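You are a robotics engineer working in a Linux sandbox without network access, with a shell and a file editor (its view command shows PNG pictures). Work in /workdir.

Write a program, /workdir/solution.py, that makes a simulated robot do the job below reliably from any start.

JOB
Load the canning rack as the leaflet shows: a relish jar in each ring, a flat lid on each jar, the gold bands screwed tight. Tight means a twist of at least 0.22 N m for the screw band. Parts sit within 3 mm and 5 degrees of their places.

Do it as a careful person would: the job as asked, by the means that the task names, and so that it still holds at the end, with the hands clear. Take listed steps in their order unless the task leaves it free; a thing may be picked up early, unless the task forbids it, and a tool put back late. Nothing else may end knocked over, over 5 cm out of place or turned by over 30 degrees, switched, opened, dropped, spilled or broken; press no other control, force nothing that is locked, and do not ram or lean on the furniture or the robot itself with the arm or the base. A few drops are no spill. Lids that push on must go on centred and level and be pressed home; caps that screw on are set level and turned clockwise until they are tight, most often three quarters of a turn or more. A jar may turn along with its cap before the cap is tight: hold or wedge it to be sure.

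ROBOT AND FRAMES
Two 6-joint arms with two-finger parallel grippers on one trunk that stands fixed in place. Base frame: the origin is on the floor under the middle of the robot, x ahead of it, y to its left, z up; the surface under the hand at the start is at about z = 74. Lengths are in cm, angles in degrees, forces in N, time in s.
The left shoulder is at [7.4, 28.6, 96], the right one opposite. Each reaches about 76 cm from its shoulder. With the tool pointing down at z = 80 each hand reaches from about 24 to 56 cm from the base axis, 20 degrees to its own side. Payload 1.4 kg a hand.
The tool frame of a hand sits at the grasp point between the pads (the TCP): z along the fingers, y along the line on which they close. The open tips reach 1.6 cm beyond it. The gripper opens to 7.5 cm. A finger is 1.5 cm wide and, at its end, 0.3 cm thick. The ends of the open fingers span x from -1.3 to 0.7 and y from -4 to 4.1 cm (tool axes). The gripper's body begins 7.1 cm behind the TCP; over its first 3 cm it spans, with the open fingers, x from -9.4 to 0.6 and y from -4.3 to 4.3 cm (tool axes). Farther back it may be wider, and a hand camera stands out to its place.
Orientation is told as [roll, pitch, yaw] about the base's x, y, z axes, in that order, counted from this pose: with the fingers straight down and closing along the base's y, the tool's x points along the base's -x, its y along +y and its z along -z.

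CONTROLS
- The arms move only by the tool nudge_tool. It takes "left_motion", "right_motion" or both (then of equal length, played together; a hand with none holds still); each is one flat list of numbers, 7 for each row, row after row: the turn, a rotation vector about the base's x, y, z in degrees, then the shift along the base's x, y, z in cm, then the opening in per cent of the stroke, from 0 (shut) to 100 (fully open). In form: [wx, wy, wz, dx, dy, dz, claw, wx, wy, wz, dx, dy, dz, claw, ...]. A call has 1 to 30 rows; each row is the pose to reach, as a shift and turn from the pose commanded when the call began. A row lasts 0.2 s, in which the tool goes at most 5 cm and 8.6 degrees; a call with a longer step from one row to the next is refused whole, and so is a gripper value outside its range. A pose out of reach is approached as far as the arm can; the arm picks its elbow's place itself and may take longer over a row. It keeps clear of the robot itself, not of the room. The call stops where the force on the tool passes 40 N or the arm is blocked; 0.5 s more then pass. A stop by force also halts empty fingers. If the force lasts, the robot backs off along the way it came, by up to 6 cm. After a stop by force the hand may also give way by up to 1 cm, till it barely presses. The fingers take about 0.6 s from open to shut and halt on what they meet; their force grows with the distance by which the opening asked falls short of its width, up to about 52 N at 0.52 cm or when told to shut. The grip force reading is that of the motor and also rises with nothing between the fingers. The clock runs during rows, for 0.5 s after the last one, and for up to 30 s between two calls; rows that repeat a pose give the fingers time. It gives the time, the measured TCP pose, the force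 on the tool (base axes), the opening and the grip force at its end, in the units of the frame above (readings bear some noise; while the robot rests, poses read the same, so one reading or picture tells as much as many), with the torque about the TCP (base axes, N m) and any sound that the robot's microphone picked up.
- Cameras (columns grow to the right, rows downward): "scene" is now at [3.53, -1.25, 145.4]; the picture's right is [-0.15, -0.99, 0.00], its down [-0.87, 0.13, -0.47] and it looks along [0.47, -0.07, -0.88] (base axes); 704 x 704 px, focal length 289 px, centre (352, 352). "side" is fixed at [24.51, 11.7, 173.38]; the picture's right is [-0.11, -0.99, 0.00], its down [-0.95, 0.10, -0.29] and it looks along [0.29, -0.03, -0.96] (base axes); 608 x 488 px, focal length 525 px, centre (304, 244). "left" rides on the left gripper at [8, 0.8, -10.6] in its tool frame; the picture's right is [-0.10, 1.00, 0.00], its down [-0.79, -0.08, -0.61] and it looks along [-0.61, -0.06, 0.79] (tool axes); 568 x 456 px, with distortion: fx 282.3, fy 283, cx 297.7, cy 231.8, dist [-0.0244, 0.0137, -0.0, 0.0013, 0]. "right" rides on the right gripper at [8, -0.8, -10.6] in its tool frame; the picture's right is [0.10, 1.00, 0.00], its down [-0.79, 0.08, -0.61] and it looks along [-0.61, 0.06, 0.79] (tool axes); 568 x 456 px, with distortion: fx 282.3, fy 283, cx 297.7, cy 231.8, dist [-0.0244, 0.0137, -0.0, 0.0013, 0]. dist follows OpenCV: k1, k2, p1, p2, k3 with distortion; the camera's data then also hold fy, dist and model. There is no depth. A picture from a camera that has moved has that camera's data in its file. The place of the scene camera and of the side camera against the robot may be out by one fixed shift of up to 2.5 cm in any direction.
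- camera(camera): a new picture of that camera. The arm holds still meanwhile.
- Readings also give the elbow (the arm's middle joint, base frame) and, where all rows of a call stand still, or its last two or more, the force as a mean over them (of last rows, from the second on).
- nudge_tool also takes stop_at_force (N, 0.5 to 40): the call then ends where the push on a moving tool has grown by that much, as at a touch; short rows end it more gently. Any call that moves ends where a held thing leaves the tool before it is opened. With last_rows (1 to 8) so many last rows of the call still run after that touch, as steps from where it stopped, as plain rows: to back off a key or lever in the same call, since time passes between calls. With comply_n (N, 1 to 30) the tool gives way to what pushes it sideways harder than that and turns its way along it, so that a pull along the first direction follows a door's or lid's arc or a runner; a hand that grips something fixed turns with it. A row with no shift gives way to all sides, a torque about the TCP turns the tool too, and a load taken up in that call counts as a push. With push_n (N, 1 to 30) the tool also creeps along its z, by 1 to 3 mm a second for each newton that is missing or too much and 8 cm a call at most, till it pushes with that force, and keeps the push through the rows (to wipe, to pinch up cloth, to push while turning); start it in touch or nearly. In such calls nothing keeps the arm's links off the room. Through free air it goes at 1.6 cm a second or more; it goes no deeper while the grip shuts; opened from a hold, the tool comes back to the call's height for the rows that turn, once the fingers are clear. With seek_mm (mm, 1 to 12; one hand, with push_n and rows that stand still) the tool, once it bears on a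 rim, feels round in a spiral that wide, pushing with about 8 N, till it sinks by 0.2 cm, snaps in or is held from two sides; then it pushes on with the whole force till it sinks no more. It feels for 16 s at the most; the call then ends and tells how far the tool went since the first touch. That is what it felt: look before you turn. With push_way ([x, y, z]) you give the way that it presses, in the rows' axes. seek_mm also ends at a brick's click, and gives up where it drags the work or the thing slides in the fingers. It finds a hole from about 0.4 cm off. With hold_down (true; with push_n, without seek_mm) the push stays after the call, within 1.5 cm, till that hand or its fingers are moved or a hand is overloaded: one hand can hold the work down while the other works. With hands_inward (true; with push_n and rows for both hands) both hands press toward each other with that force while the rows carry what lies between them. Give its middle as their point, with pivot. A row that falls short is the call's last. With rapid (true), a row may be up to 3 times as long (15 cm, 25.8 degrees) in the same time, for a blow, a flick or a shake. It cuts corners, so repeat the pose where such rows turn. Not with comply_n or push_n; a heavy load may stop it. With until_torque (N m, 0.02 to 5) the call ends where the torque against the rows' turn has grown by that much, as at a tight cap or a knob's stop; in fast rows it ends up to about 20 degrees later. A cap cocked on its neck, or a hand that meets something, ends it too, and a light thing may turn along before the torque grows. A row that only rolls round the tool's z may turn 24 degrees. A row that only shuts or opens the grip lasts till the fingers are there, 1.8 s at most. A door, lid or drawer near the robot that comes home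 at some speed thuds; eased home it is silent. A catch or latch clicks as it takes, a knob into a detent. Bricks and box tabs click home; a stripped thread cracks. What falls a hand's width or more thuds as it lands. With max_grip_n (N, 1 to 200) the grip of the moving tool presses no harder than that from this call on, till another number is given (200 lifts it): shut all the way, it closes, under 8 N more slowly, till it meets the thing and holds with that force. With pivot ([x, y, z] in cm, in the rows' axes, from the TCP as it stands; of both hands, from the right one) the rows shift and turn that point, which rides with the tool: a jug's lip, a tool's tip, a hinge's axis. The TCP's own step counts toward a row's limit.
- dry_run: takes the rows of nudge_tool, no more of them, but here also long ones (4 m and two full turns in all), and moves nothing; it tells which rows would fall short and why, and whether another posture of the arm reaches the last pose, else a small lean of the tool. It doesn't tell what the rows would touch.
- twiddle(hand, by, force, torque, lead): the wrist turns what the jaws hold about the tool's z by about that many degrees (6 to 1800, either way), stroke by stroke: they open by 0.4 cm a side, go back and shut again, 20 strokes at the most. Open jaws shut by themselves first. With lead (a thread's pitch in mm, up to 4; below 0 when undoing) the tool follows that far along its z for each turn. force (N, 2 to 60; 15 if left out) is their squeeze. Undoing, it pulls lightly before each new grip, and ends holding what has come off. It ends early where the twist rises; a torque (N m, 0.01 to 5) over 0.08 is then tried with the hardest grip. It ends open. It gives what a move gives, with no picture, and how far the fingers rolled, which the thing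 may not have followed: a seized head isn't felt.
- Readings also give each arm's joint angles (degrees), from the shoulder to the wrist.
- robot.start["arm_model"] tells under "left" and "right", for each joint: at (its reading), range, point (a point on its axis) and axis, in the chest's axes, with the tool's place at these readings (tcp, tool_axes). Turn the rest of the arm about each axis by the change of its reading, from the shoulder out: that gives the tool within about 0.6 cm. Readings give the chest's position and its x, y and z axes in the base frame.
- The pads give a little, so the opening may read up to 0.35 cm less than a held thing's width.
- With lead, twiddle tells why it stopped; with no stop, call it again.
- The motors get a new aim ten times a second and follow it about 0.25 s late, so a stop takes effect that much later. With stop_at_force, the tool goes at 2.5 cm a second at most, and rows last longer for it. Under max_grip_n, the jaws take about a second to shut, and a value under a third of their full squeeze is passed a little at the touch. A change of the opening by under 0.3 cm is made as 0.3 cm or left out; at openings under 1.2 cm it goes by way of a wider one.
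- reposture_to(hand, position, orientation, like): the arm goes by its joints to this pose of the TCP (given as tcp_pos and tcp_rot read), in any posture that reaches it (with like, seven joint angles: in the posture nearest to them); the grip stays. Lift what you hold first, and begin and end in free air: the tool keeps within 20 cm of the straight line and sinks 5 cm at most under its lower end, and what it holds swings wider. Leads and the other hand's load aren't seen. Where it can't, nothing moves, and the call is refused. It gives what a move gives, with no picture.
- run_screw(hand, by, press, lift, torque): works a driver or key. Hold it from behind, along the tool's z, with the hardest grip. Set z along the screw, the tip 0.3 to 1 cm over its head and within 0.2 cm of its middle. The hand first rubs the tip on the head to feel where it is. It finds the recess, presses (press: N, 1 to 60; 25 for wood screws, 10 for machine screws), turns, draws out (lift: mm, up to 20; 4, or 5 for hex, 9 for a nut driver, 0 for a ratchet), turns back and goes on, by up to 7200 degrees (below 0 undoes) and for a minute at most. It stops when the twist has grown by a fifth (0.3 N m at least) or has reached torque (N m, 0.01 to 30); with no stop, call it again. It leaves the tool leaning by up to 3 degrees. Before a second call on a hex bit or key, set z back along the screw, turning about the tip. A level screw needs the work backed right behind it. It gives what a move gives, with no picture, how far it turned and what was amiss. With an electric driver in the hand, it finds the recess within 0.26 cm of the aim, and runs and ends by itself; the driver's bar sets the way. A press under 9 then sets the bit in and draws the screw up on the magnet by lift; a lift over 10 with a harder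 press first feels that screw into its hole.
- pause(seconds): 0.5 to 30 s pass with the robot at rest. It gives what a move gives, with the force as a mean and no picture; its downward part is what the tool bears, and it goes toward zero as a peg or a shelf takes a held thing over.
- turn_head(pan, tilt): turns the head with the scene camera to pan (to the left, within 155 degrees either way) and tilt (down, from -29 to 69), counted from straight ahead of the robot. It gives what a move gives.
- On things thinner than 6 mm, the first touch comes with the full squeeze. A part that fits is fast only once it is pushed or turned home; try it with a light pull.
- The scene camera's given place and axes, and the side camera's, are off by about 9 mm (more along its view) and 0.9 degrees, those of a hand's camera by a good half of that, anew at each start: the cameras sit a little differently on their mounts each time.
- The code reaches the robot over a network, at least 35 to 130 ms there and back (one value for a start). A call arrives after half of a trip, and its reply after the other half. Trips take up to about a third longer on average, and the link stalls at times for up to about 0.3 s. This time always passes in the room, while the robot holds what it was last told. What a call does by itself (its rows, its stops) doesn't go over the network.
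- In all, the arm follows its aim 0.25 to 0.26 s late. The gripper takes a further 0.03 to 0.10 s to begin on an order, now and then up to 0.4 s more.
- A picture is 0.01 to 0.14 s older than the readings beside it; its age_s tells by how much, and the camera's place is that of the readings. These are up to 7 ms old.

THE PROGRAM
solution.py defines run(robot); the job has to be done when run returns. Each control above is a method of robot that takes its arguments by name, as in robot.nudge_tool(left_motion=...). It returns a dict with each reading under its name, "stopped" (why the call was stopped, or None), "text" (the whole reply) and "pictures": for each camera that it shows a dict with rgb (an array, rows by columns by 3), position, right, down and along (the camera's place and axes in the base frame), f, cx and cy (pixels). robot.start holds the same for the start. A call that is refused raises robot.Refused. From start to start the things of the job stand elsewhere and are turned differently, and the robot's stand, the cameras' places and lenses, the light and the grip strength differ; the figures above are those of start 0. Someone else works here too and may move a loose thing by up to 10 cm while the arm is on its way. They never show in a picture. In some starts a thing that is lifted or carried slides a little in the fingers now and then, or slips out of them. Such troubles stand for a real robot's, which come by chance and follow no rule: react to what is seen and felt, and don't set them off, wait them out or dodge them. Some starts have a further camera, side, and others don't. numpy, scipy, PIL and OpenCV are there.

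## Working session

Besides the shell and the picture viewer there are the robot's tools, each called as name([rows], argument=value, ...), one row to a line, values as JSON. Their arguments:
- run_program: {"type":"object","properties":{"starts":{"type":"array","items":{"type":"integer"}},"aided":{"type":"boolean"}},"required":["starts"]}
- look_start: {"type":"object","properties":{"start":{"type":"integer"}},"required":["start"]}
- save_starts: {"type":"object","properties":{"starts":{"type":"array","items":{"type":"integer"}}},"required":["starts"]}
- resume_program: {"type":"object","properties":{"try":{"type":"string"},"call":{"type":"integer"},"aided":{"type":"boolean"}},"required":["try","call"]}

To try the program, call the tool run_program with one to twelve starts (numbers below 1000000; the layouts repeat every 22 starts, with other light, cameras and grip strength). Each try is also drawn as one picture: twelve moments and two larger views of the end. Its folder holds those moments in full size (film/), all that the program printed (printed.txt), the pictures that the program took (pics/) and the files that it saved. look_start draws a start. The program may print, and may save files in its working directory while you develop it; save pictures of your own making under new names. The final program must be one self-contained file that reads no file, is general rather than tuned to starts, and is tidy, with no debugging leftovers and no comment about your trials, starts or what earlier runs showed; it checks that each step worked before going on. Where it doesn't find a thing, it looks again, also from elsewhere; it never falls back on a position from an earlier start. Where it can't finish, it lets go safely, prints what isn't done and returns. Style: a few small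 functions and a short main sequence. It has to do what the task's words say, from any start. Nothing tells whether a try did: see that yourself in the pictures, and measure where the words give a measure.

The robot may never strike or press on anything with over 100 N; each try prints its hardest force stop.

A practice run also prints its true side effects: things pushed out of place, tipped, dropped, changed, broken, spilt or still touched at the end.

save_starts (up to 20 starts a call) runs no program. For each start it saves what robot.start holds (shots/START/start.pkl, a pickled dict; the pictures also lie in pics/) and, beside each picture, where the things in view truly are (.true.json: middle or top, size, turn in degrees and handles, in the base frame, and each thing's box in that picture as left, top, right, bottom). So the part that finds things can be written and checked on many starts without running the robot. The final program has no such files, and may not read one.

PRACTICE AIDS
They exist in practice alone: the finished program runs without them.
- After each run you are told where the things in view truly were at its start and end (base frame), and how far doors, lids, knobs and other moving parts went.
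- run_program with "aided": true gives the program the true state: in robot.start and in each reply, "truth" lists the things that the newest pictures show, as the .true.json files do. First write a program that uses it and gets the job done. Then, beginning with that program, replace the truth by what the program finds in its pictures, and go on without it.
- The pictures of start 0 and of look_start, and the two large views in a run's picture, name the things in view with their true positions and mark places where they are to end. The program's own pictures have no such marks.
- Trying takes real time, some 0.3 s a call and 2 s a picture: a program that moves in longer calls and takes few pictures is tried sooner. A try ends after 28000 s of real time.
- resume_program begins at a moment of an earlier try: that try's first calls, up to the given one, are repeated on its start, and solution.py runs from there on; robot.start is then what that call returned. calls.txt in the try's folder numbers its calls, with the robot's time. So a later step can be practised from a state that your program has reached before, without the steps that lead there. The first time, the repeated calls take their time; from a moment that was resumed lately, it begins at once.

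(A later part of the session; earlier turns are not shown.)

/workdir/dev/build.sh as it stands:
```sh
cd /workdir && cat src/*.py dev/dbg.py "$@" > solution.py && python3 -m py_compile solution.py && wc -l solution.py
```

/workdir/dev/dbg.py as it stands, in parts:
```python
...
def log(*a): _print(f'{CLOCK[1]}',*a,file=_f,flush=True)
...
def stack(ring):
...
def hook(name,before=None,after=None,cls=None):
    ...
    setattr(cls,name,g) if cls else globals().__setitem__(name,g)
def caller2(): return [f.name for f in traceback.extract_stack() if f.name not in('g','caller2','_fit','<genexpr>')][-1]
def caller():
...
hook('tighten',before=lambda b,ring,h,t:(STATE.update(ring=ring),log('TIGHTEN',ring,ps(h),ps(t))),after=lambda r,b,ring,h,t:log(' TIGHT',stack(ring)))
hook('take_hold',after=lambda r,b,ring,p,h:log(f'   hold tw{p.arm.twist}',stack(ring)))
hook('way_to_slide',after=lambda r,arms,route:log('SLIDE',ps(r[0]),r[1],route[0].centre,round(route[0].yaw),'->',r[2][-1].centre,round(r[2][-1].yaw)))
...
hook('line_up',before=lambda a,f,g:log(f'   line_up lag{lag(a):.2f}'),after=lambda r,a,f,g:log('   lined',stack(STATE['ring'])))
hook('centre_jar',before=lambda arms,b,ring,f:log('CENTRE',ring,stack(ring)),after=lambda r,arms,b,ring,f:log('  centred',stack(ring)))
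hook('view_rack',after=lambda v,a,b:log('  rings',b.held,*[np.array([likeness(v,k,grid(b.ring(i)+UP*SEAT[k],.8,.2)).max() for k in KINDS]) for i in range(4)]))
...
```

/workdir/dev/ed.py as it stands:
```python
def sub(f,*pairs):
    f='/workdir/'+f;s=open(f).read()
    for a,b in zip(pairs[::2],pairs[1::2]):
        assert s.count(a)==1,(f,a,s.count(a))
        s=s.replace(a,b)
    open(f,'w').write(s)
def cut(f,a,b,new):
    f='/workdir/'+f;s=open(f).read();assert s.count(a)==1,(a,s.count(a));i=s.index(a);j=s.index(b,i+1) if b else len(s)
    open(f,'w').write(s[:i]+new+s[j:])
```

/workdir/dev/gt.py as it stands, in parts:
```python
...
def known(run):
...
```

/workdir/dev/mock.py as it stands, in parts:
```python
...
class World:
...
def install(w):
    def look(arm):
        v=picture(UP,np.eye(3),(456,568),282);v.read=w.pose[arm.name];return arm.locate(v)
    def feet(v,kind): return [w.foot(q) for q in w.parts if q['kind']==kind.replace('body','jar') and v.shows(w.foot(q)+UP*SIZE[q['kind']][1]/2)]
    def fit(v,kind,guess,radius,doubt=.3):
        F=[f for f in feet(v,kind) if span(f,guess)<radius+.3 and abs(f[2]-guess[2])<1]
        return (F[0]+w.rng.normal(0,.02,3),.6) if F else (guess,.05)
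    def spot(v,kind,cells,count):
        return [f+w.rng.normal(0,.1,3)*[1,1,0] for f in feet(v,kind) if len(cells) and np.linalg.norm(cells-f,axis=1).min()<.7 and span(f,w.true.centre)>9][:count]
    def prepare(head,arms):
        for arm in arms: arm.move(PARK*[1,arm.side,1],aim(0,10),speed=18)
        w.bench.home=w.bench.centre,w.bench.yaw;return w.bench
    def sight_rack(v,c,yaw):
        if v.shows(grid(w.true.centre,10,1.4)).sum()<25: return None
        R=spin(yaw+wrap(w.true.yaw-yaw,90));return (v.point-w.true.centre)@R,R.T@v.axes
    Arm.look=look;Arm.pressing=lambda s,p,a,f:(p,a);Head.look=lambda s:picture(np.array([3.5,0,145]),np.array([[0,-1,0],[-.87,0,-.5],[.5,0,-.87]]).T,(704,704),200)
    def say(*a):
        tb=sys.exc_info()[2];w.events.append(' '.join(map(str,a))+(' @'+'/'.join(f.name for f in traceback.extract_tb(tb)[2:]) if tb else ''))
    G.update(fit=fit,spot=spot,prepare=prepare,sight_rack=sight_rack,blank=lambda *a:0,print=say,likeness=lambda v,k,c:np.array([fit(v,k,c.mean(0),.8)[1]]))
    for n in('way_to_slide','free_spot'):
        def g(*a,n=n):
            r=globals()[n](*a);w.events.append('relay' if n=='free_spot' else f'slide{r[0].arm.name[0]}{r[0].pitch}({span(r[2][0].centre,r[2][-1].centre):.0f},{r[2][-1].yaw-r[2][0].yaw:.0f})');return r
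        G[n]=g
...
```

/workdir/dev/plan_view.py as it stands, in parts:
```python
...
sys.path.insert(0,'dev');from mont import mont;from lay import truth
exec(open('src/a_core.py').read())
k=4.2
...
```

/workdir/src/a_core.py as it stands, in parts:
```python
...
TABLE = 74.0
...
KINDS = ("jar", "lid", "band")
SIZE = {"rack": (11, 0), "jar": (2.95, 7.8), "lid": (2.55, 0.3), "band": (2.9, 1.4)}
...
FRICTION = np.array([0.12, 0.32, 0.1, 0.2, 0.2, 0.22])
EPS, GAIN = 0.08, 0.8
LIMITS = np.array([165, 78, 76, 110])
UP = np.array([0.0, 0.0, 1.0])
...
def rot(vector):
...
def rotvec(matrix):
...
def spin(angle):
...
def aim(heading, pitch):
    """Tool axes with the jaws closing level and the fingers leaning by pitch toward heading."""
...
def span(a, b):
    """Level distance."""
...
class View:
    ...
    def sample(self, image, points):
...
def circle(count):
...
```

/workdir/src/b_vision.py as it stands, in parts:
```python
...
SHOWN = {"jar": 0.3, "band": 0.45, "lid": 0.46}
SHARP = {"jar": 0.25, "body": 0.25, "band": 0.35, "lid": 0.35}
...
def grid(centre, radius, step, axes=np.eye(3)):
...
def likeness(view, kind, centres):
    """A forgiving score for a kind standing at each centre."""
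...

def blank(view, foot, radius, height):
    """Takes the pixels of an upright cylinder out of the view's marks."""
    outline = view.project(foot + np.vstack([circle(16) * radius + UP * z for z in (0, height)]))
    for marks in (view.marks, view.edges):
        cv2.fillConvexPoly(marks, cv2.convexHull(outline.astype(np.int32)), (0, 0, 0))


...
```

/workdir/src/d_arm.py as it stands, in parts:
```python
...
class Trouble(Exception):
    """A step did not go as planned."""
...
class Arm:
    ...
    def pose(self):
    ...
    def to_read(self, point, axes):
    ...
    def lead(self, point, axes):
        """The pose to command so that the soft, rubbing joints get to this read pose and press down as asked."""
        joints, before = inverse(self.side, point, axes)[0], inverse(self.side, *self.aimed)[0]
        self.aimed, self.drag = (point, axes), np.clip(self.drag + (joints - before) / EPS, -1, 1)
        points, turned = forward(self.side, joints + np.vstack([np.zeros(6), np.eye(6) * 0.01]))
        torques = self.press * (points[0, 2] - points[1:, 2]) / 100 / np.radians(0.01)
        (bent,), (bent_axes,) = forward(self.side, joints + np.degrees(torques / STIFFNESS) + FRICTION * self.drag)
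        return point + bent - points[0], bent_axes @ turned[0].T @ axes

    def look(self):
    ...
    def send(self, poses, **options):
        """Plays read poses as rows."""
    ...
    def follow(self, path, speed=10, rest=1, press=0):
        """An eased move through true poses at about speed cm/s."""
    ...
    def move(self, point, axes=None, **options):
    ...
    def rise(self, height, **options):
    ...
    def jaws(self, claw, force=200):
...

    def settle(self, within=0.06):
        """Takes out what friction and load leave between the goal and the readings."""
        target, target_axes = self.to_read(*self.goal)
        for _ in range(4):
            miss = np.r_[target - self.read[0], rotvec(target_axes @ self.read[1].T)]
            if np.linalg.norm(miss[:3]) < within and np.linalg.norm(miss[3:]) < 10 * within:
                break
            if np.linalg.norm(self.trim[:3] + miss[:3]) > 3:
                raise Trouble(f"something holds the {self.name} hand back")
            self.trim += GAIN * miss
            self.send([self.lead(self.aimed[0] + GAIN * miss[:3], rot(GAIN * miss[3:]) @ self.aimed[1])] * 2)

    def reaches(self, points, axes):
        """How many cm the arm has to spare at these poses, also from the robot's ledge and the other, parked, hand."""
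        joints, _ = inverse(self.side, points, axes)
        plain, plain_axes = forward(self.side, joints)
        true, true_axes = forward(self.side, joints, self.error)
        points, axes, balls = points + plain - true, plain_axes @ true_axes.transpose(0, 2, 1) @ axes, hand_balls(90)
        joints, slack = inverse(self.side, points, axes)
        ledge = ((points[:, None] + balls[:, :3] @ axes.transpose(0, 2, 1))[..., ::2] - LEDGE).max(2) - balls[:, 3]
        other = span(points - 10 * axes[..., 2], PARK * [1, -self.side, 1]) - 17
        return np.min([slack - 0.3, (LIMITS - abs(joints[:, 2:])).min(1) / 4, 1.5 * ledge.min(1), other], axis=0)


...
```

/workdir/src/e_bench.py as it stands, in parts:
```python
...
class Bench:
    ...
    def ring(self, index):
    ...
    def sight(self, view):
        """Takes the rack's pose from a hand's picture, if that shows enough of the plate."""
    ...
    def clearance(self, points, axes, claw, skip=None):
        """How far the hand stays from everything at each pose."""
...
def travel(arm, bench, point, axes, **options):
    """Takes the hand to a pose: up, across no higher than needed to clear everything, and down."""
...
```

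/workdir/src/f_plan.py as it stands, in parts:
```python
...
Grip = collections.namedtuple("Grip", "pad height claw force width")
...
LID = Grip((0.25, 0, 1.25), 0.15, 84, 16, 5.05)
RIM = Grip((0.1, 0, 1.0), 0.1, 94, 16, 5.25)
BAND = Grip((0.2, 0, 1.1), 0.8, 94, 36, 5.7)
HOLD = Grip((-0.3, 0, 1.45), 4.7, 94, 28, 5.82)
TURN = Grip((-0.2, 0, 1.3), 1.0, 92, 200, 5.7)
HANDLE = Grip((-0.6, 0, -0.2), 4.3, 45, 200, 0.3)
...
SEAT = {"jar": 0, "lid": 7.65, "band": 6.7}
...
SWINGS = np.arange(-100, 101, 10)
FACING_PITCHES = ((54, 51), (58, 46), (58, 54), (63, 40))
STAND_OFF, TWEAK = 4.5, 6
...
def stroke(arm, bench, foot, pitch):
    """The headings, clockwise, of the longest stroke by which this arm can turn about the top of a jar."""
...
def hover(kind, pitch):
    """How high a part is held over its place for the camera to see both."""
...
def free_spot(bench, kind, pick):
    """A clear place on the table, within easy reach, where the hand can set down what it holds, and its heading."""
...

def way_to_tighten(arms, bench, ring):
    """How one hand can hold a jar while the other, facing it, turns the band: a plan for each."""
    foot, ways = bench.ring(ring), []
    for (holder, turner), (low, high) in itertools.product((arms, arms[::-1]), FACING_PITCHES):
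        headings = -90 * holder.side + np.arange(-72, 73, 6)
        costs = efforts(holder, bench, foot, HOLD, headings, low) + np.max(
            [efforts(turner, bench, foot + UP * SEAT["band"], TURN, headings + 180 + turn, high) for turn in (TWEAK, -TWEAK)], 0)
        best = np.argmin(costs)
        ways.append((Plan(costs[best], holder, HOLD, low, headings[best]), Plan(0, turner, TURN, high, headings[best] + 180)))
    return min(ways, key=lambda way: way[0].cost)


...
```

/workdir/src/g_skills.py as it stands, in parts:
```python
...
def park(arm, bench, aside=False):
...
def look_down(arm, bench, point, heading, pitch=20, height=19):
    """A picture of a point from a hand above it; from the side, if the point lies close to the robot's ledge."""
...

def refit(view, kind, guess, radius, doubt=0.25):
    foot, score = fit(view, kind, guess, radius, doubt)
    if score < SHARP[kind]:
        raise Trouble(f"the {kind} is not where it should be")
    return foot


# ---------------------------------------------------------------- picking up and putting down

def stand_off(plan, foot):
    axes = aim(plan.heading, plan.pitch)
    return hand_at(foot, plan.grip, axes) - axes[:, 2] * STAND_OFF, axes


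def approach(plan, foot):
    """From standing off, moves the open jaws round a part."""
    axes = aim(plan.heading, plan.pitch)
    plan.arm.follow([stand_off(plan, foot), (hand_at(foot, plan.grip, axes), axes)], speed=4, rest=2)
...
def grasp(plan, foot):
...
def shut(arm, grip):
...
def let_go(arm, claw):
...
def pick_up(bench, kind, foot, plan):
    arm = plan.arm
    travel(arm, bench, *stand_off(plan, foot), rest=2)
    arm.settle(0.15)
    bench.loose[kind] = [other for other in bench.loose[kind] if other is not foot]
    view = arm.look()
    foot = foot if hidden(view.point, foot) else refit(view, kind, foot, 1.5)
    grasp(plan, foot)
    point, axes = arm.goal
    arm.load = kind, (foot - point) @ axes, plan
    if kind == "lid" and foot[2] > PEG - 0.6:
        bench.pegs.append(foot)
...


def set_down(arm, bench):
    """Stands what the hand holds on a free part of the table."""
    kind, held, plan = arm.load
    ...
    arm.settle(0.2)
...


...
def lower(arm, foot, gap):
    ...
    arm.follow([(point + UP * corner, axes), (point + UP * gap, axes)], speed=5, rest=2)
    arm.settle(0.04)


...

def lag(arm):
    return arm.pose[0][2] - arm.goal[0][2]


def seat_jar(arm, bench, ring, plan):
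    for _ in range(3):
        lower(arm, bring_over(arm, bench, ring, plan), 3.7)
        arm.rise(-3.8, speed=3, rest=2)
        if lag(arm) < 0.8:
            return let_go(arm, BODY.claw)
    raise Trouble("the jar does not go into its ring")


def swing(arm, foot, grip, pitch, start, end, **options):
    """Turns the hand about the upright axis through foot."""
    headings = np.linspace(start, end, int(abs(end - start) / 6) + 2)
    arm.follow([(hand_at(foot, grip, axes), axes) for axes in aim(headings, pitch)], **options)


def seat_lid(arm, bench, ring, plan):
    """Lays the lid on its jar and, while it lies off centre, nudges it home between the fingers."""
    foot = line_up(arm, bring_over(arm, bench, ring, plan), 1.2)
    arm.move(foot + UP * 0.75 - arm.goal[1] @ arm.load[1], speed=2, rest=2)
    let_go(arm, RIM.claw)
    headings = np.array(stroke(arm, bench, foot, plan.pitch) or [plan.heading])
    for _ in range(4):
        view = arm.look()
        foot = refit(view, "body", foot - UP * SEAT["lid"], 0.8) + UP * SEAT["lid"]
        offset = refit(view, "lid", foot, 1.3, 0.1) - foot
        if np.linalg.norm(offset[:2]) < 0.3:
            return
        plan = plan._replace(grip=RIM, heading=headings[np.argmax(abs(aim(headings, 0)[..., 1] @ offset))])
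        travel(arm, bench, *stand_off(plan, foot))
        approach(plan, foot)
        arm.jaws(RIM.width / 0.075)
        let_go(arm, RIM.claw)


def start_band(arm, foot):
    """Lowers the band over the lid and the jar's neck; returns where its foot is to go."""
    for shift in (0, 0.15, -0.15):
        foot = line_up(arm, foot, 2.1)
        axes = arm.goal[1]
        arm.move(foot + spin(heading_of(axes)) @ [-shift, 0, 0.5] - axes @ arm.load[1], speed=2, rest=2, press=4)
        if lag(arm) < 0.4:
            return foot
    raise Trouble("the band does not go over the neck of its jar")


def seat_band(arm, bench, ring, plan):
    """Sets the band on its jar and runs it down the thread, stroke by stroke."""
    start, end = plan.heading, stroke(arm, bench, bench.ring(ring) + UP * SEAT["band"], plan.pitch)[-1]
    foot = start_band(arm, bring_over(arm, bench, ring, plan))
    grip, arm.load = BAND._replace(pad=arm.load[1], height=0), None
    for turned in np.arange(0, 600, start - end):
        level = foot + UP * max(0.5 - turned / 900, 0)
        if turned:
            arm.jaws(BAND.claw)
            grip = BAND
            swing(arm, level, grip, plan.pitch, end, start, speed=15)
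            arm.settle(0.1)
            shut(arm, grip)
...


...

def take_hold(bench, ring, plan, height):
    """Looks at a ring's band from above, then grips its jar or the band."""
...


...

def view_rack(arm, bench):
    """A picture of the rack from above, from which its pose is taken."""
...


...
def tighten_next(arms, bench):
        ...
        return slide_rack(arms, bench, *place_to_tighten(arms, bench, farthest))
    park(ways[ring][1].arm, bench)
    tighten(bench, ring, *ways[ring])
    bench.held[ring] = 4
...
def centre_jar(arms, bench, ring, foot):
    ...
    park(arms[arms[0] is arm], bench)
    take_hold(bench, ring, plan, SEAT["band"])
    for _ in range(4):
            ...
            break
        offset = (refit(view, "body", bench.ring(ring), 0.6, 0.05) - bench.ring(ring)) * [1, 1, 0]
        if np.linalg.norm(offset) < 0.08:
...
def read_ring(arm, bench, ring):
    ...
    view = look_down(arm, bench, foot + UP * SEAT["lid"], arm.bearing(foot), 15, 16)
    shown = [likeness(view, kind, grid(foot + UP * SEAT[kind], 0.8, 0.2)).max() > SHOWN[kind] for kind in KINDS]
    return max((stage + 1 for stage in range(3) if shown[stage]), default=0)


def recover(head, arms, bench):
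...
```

```bash
cd /workdir/dev; python3 - <<'E'
from ed import *
sub('src/a_core.py','EPS, GAIN = 0.08, 0.8\n','')
sub('src/d_arm.py','(joints - before) / EPS','(joints - before) / 0.08')
cut('src/d_arm.py','    def settle(self','    def reaches','''    def settle(self, within=0.12):
        """Takes out what friction and load leave between the goal and the readings."""
        target, target_axes = self.to_read(*self.goal)
        for _ in range(3):
            miss = np.r_[target - self.read[0], rotvec(target_axes @ self.read[1].T)]
            if np.linalg.norm(miss[:3] * [1, 1, 0.6]) < within and np.linalg.norm(miss[3:]) < 10 * within:
                break
            step = 0.7 * miss
            self.trim += step
            if np.linalg.norm(self.trim[:3]) > 2.5:
                raise Trouble(f"something holds the {self.name} hand back")
            self.send([self.lead(self.aimed[0] + step[:3], rot(step[3:]) @ self.aimed[1])] * 2)

''')
sub('src/f_plan.py','HOLD = Grip((-0.3, 0, 1.45)','HOLD = Grip((-0.45, 0, 1.75)','TURN = Grip((-0.2, 0, 1.3)','TURN = Grip((-0.3, 0, 1.45)',
 '((54, 51), (58, 46), (58, 54), (63, 40))','((63, 52), (61, 54), (65, 48), (58, 55))','RIM = Grip((0.1, 0, 1.0), 0.1, 94, 16, 5.25)','RIM = Grip((0.1, 0, 1.0), 0.1, 94, 5, 5.25)')
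sub('src/b_vision.py','def blank(view','''def uncovered(view, mouth):
    """Whether the relish shows in the mouth of a jar."""
    return np.nanmean(view.sample(view.marks, grid(mouth, 1.7, 0.2))[:, 0]) > 0.25


def blank(view''')
cut('src/g_skills.py','def refit(view','\n# ---------------------------------------------------------------- picking','''def refit(view, kind, guess, radius, doubt=0.25):
    foot, score = fit(view, kind, guess, radius, doubt)
    if score < SHARP[kind]:
        raise Trouble(f"the {kind} is not where it should be")
    return foot


def refit_level(view, kind, guess, radius):
    """The same for a part whose height is known."""
    return np.r_[refit(view, kind, guess, radius, 0.06)[:2], guess[2]]


def jar_top(view, foot):
    """Where the lid or band with its foot near this point belongs, judged by the body of the jar under it."""
    return np.r_[refit_level(view, "body", foot - UP * (foot[2] - view.plate), 0.8)[:2], foot[2]]

'''.split('\n\ndef jar_top')[0]+'\n')
sub('src/g_skills.py','''    point, axes = arm.goal
    arm.load = kind, (foot - point) @ axes, plan
''','''    arm.load = kind, (foot - arm.pose[0]) @ arm.pose[1] * [1, 0, 1], plan
    point, axes = arm.goal
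''')
cut('src/g_skills.py','def set_down(arm','def seat_jar','''def lag(arm):
    return arm.pose[0][2] - arm.goal[0][2]


def set_down(arm, bench):
    """Stands what the hand holds on a free part of the table, feeling for it, since the load may have slid."""
    kind, held, plan = arm.load
    foot, heading = free_spot(bench, kind, plan)
    axes, gap = aim(heading, plan.pitch), 1.4 + SIZE[kind][1] / 3
    travel(arm, bench, foot + UP * gap - axes @ held, axes, rest=2)
    free = lag(arm)
    for _ in np.arange(0, gap + 1, 0.6):
        arm.rise(-0.6, speed=3, rest=2)
        if lag(arm) > free + 0.5:
            break
    let_go(arm, plan.grip.claw)
    bench.loose[kind].append(foot)


def find_load(arm, view):
    """Notes where the load sits in the hand, for it may have slid down between the fingers."""
    kind, held, plan = arm.load
    point, axes = view.tool
    guesses = point + axes @ held - np.outer(np.arange(0, SIZE[kind][1] / 3, 0.4), UP)
    guess, _ = max((fit(view, kind, guess, 0.5, 0.1) for guess in guesses), key=lambda found: found[1])
    arm.load = kind, (refit(view, kind, guess, 0.3, 0.1) - point) @ axes, plan


def bring_over(arm, bench, ring, plan):
    """Holds the load over its ring and looks at both; returns where the load's foot is to go."""
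    (kind, held, _), axes = arm.load, aim(plan.heading, plan.pitch)
    travel(arm, bench, bench.ring(ring) + UP * (SEAT[kind] + hover(kind, plan.pitch)) - axes @ held, axes, rest=2)
    arm.settle(0.25)
    view, before = arm.look(), bench.ring(ring)
    find_load(arm, view)
    if not bench.sight(view) and kind == "jar" or span(bench.ring(ring), before) > 2.5:
        raise Trouble("the rack is not where it should be")
    foot = bench.ring(ring)
    if kind != "jar":
        under = KINDS[KINDS.index(kind) - 1]
        foot[:2] = refit_level(view, under, foot + UP * SEAT[under], 1.5)[:2]
    if kind == "band" and uncovered(view, foot + UP * SEAT["lid"]):
        raise Trouble("the jar has no lid")
    return foot + UP * SEAT[kind]


def lower(arm, foot, gap):
    """Lowers the load till it is exactly over foot, with a gap left."""
    point, axes = foot - arm.goal[1] @ arm.load[1], arm.goal[1]
    corner = max(gap, min(arm.goal[0][2] - point[2], 4))
    arm.follow([(point + UP * corner, axes), (point + UP * gap, axes)], speed=5, rest=2)
    arm.settle()


def line_up(arm, foot, gap):
    """Brings a lid or band close over its jar and lines the two up by sight; returns where its foot is to go."""
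    kind, _, plan = arm.load
    for _ in range(3):
        lower(arm, foot, gap)
        view = arm.look()
        point, axes = view.tool
        load = refit_level(view, kind, point + axes @ arm.load[1], 0.5)
        arm.load = kind, (load - point) @ axes, plan
        foot = refit_level(view, "body", foot - UP * SEAT[kind], 0.8) + UP * SEAT[kind]
        if span(foot, load) < 0.2:
            break
    return foot


''')
cut('src/g_skills.py','def seat_lid(arm','def seat_band','''def seat_lid(arm, bench, ring, plan):
    """Lays the lid on its jar and opens the jaws by degrees."""
    foot = line_up(arm, bring_over(arm, bench, ring, plan), 1)
    arm.move(foot - UP * 0.25 - arm.goal[1] @ arm.load[1], speed=1.5, rest=2)
    arm.jaws(74)
    let_go(arm, RIM.claw)
    centre_lid(bench, foot, plan)


def centre_lid(bench, foot, plan):
    """While the lid lies off centre, nudges it home by shutting the jaws lightly on the neck of its jar."""
    arm = plan.arm
    headings = np.array(stroke(arm, bench, foot, plan.pitch) or [plan.heading])
    for within in (0.22, 0.25, 0.3, 0.35, 0.35):
        view = arm.look()
        foot = refit_level(view, "body", foot - UP * SEAT["lid"], 0.8) + UP * SEAT["lid"]
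        if uncovered(view, foot):
            break
        offset = refit_level(view, "lid", foot, 1.3) - foot
        if np.linalg.norm(offset) < within:
            return
        plan = plan._replace(grip=RIM, heading=headings[np.argmax(abs(aim(headings, 0)[..., 1] @ offset))])
        travel(arm, bench, *stand_off(plan, foot))
        grasp(plan, foot)
        let_go(arm, RIM.claw)
    raise Trouble("the lid does not lie on its jar")


def feel_round(arm, radius):
    """Takes the hand round a small level circle and back."""
    point, axes = arm.goal
    arm.follow([(point + step * radius, axes) for step in [*circle(12), *circle(12)[:2], 0]], speed=1.2, rest=2)


def start_band(arm, foot):
    """Lowers the band over the lid and the jar's neck; returns where its foot is to go."""
    for shift in spin(np.arange(7) * 144) @ [0.17, 0, 0] * (np.arange(7) > 1)[:, None]:
        foot = line_up(arm, foot, 1.7)
        arm.move(foot + shift + UP * 0.55 - arm.goal[1] @ arm.load[1], speed=2, rest=2)
        feel_round(arm, 0.28)
        arm.rise(-0.45, speed=2, rest=2)
        if lag(arm) < 0.72:
            return foot
    raise Trouble("the band does not go over the neck of its jar")


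''')
cut('src/g_skills.py','def take_hold(bench','def view_rack','''def find_band(bench, ring, plan):
    """Where the band on a ring's jar is, as this arm sees it from above."""
    top = bench.ring(ring) + UP * SEAT["band"]
    plan.arm.jaws(plan.grip.claw)
    return refit_level(look_down(plan.arm, bench, top, plan.heading, 30, 13), "band", top, 2)


def take_hold(bench, plan, foot):
    """Grips a part on the rack, coming in from as far back as the arm allows."""
    point, axes = stand_off(plan, foot)
    backs = point - np.outer([6.5, 4.5, 2.5, 0], axes[:, 2])
    travel(plan.arm, bench, backs[np.argmax(np.r_[plan.arm.reaches(backs[:3], np.array([axes] * 3)) > 0, True])], axes)
    plan.arm.move(point, speed=6, rest=2)
    plan.arm.settle(0.2)
    grasp(plan, foot)


def wind_up(arm):
    """By how many degrees the hand falls short of a clockwise turn: a measure of the twist that it exerts."""
    return rotvec(arm.pose[1] @ arm.goal[1].T)[2]


def tighten(bench, ring, hold, turn):
    """One hand holds the jar, gently enough to let it slip before the thread strips; the other turns the band."""
    start, end = turn.heading + TWEAK, turn.heading - TWEAK
    park(hold.arm, bench)
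    foot, firm = find_band(bench, ring, turn), 0
    park(turn.arm, bench)
    take_hold(bench, hold, find_band(bench, ring, hold) - UP * SEAT["band"])
    take_hold(bench, turn._replace(heading=start), foot)
    for _ in range(45):
        swing(turn.arm, foot, TURN, turn.pitch, start, end, speed=2, rest=3)
        firm += wind_up(turn.arm) > 2.2
        if firm == 2:
            break
        turn.arm.jaws(TURN.claw)
        swing(turn.arm, foot, TURN, turn.pitch, end, start, speed=4)
        shut(turn.arm, TURN)
    for plan in (turn, hold):
        let_go(plan.arm, plan.grip.claw)
        park(plan.arm, bench)
    if firm < 2:
        raise Trouble("the band does not get tight")


''')
sub('src/g_skills.py','''    park(ways[ring][1].arm, bench)
    tighten(''','    tighten(','take_hold(bench, ring, plan, SEAT["band"])','take_hold(bench, plan, find_band(bench, ring, plan))',
'''offset = (refit(view, "body", bench.ring(ring), 0.6, 0.05) - bench.ring(ring)) * [1, 1, 0]''','''offset = refit_level(view, "body", bench.ring(ring), 0.6) - bench.ring(ring)''',
'arm.settle(0.04)','arm.settle(0.06)',
'''    shown = [likeness(view, kind, grid(foot + UP * SEAT[kind], 0.8, 0.2)).max() > SHOWN[kind] for kind in KINDS]
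    return max((stage + 1 for stage in range(3) if shown[stage]), default=0)''','''    shown = [likeness(view, kind, grid(foot + UP * SEAT[kind], 0.8, 0.2)).max() > SHOWN[kind] for kind in KINDS]
    if not any(shown):
        return 0
    return 1 if uncovered(view, foot + UP * SEAT["lid"]) else 2 + shown[2]''',
'''    arm.settle(0.15)
    bench.loose''','''    arm.settle(0.25)
    bench.loose''','arm.settle(0.1)','arm.settle(0.15)')
sub('dev/dbg.py',"hook('take_hold',after=lambda r,b,ring,p,h:log(f'   hold tw{p.arm.twist}',stack(ring)))","hook('take_hold',after=lambda r,b,p,f:log(f'   hold tw{p.arm.twist} miss{p.arm.pose[0]-p.arm.goal[0]}',stack(STATE['ring'])))\nhook('feel_round',before=lambda a,r:log(f'   feel lag{lag(a):.2f}',stack(STATE['ring'])),after=lambda x,a,r:log(f'   felt lag{lag(a):.2f}',stack(STATE['ring'])))\nhook('uncovered',after=lambda r,v,m:log('   relish',np.nanmean(v.sample(v.marks,grid(m,1.7,.2))[:,0]).round(2)))",
"hook('centre_jar',before=lambda arms,b,ring,f:log('CENTRE',ring,stack(ring))","hook('centre_jar',before=lambda arms,b,ring,f:(STATE.update(ring=ring),log('CENTRE',ring,stack(ring)))","'g','caller2','_fit','<genexpr>'","'g','caller2','_fit','<genexpr>','refit'")
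sub('dev/mock.py',"Arm.pressing=lambda s,p,a,f:(p,a)","Arm.lead=lambda s,p,a:(setattr(s,'aimed',(p,a)),(p,a))[1]",
"G.update(fit=fit,","G.update(uncovered=lambda v,m:not any(q['kind']=='lid' and span(w.foot(q),m)<2 for q in w.parts),wind_up=lambda a:w.tw[a.name]*6,lag=lambda a:max(0,TABLE-w.hold[a.name][0]['foot'][2]) if w.hold[a.name] else 0,fit=fit,")
E
cd /workdir; python3 dev/lint.py; cd dev; nproc; (for g in "0 1 2 4 5" "6 7 8 9 10" "11 13 14 15 16" "17 18 19 20 21"; do python3 mock.py $g > /tmp/m_${g%% *}.txt 2>&1 & done; wait; cat /tmp/m_0.txt /tmp/m_6.txt /tmp/m_11.txt /tmp/m_17.txt | cut -c1-330)
```

```text
unused ['run']
Arm unused []
Bench unused []
View unused []
Head unused []
long [527, 891]
2
0 OK [4, 4, 4, 4] [3, 3, 3, 3] 984s 412 calls cpu 78 home 0 relay | slidel20(10,-15) | slidel20(0,-15) | slidel20(10,30) {'tighten_next/tighten/take_hold/travel': np.float64(-0.4)}
1 OK [4, 4, 4, 4] [3, 3, 3, 3] 835s 332 calls cpu 74 home 0  {'tighten_next/tighten/take_hold/travel': np.float64(-0.8), 'tighten_next/tighten/take_hold/move': np.float64(-0.5)}
2 OK [4, 4, 4, 4] [3, 3, 3, 3] 883s 375 calls cpu 63 home 0  {}
4 OK [4, 4, 4, 4] [3, 3, 3, 3] 855s 349 calls cpu 58 home 0  {}
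5 OK [4, 4, 4, 4] [3, 3, 3, 3] 969s 402 calls cpu 62 home 0 relay | slidel20(5,-45) | slidel20(5,45) {}
6 OK [4, 4, 4, 4] [3, 3, 3, 3] 978s 408 calls cpu 70 home 0 relay x2 | slidel20(1,15) | slidel20(1,-15) {'tighten_next/tighten/take_hold/travel': np.float64(-0.3), 'tighten_next/tighten/take_hold/move': np.float64(-0.3), 'tighten_next/tighten/take_hold/grasp/approach': np.float64(-0.3), 'tighten_next/tighten/let_go/move': np.flo
7 OK [4, 4, 4, 4] [3, 3, 3, 3] 1046s 411 calls cpu 124 home 0 slidel0(3,-118) | slidel20(1,-32) | slidel10(0,87) | slidel20(0,63) | slidel20(0,-60) | slidel20(0,150) | slidel20(4,-90) {}
8 OK [4, 4, 4, 4] [3, 3, 3, 3] 1014s 437 calls cpu 65 home 0 relay | slidel20(2,-15) | slidel20(0,-15) | slidel20(2,30) {'tighten_next/tighten/take_hold/travel': np.float64(-3.6), 'tighten_next/tighten/take_hold/move': np.float64(-3.3)}
9 OK [4, 4, 4, 4] [3, 3, 3, 3] 842s 340 calls cpu 57 home 0  {}
10 OK [4, 4, 4, 4] [3, 3, 3, 3] 1010s 422 calls cpu 40 home 0 relay x2 | slidel20(4,-30) | slidel20(4,30) {}
11 OK [4, 4, 4, 4] [3, 3, 3, 3] 942s 387 calls cpu 65 home 3 relay | slider20(3,15) {'x': np.float64(-1.1)}
13 OK [4, 4, 4, 4] [3, 3, 3, 3] 855s 344 calls cpu 65 home 0  {}
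14 OK [4, 4, 4, 4] [3, 3, 3, 3] 988s 425 calls cpu 71 home 0 slidel20(3,0) x2 | slidel20(6,-0) {'tighten_next/tighten/take_hold/travel': np.float64(-0.7), 'tighten_next/tighten/take_hold/move': np.float64(-0.7)}
15 OK [4, 4, 4, 4] [3, 3, 3, 3] 995s 411 calls cpu 66 home 0 relay x2 | slider20(1,-15) | slider20(0,-15) | slider20(1,30) {'load_next/pick_up/travel': np.float64(-1.2), 'load_next/pick_up/grasp/approach': np.float64(-1.5)}
16 OK [4, 4, 4, 4] [3, 3, 3, 3] 1002s 424 calls cpu 66 home 0 relay x2 | slidel20(8,-15) | slidel20(8,15) {'tighten_next/tighten/take_hold/travel': np.float64(-2.6), 'tighten_next/tighten/take_hold/move': np.float64(-2.3)}
17 OK [4, 4, 4, 4] [3, 3, 3, 3] 1035s 438 calls cpu 75 home 0 relay x2 | slidel20(0,-15) x2 | slidel20(0,30) {'tighten_next/tighten/take_hold/travel': np.float64(-1.6), 'tighten_next/tighten/take_hold/move': np.float64(-1.3)}
18 OK [4, 4, 4, 4] [3, 3, 3, 3] 1001s 431 calls cpu 86 home 0 relay | slidel20(8,0) x2 {'tighten_next/tighten/take_hold/travel': np.float64(-3.1), 'tighten_next/tighten/take_hold/move': np.float64(-2.8)}
19 OK [4, 4, 4, 4] [3, 3, 3, 3] 941s 385 calls cpu 67 home 0 slidel20(0,-15) x2 | slidel20(0,30) {}
20 OK [4, 4, 4, 4] [3, 3, 3, 3] 1006s 414 calls cpu 84 home 0 relay | slidel20(11,-15) | relay | slidel20(0,60) | slidel20(11,-45) {'x': np.float64(-12.0), 'tighten_next/tighten/take_hold/travel': np.float64(-2.5), 'tighten_next/tighten/take_hold/move': np.float64(-2.3), 'tighten_next/tighten/take_hold/grasp/approach': np.float6
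21 OK [4, 4, 4, 4] [3, 3, 3, 3] 935s 371 calls cpu 44 home 0 relay | slidel20(3,15) | slidel20(3,-15) {}
```

```bash
cd /workdir/dev; python3 - <<'E'
from ed import *
cut('src/g_skills.py','''    point, axes = stand_off(plan, foot)
    backs''','''    plan.arm.move(point, speed=6''','''    point, axes = stand_off(plan, foot)
    backs, turns = point - np.outer([6.5, 4.5, 2.5, 0], axes[:, 2]), np.array([axes] * 4)
    free = np.minimum(plan.arm.reaches(backs, turns), bench.clearance(backs, turns, plan.grip.claw, foot) - 0.5) > 0
    travel(plan.arm, bench, backs[np.argmax(free | [0, 0, 0, 1])], axes)
''')
E
cd /workdir; python3 dev/lint.py; cd dev; python3 mock.py 8 | cut -c1-300 & python3 mock.py 20 | cut -c1-400; wait; sh /workdir/dev/build.sh
```

```text
unused ['run']
Arm unused []
Bench unused []
View unused []
Head unused []
long [527, 891]
8 OK [4, 4, 4, 4] [3, 3, 3, 3] 1013s 437 calls cpu 32 home 0 relay | slidel20(2,-15) | slidel20(0,-15) | slidel20(2,30) {}
20 OK [4, 4, 4, 4] [3, 3, 3, 3] 1004s 414 calls cpu 45 home 0 relay | slidel20(11,-15) | relay | slidel20(0,60) | slidel20(11,-45) {'x': np.float64(-12.0)}
1559 solution.py
```

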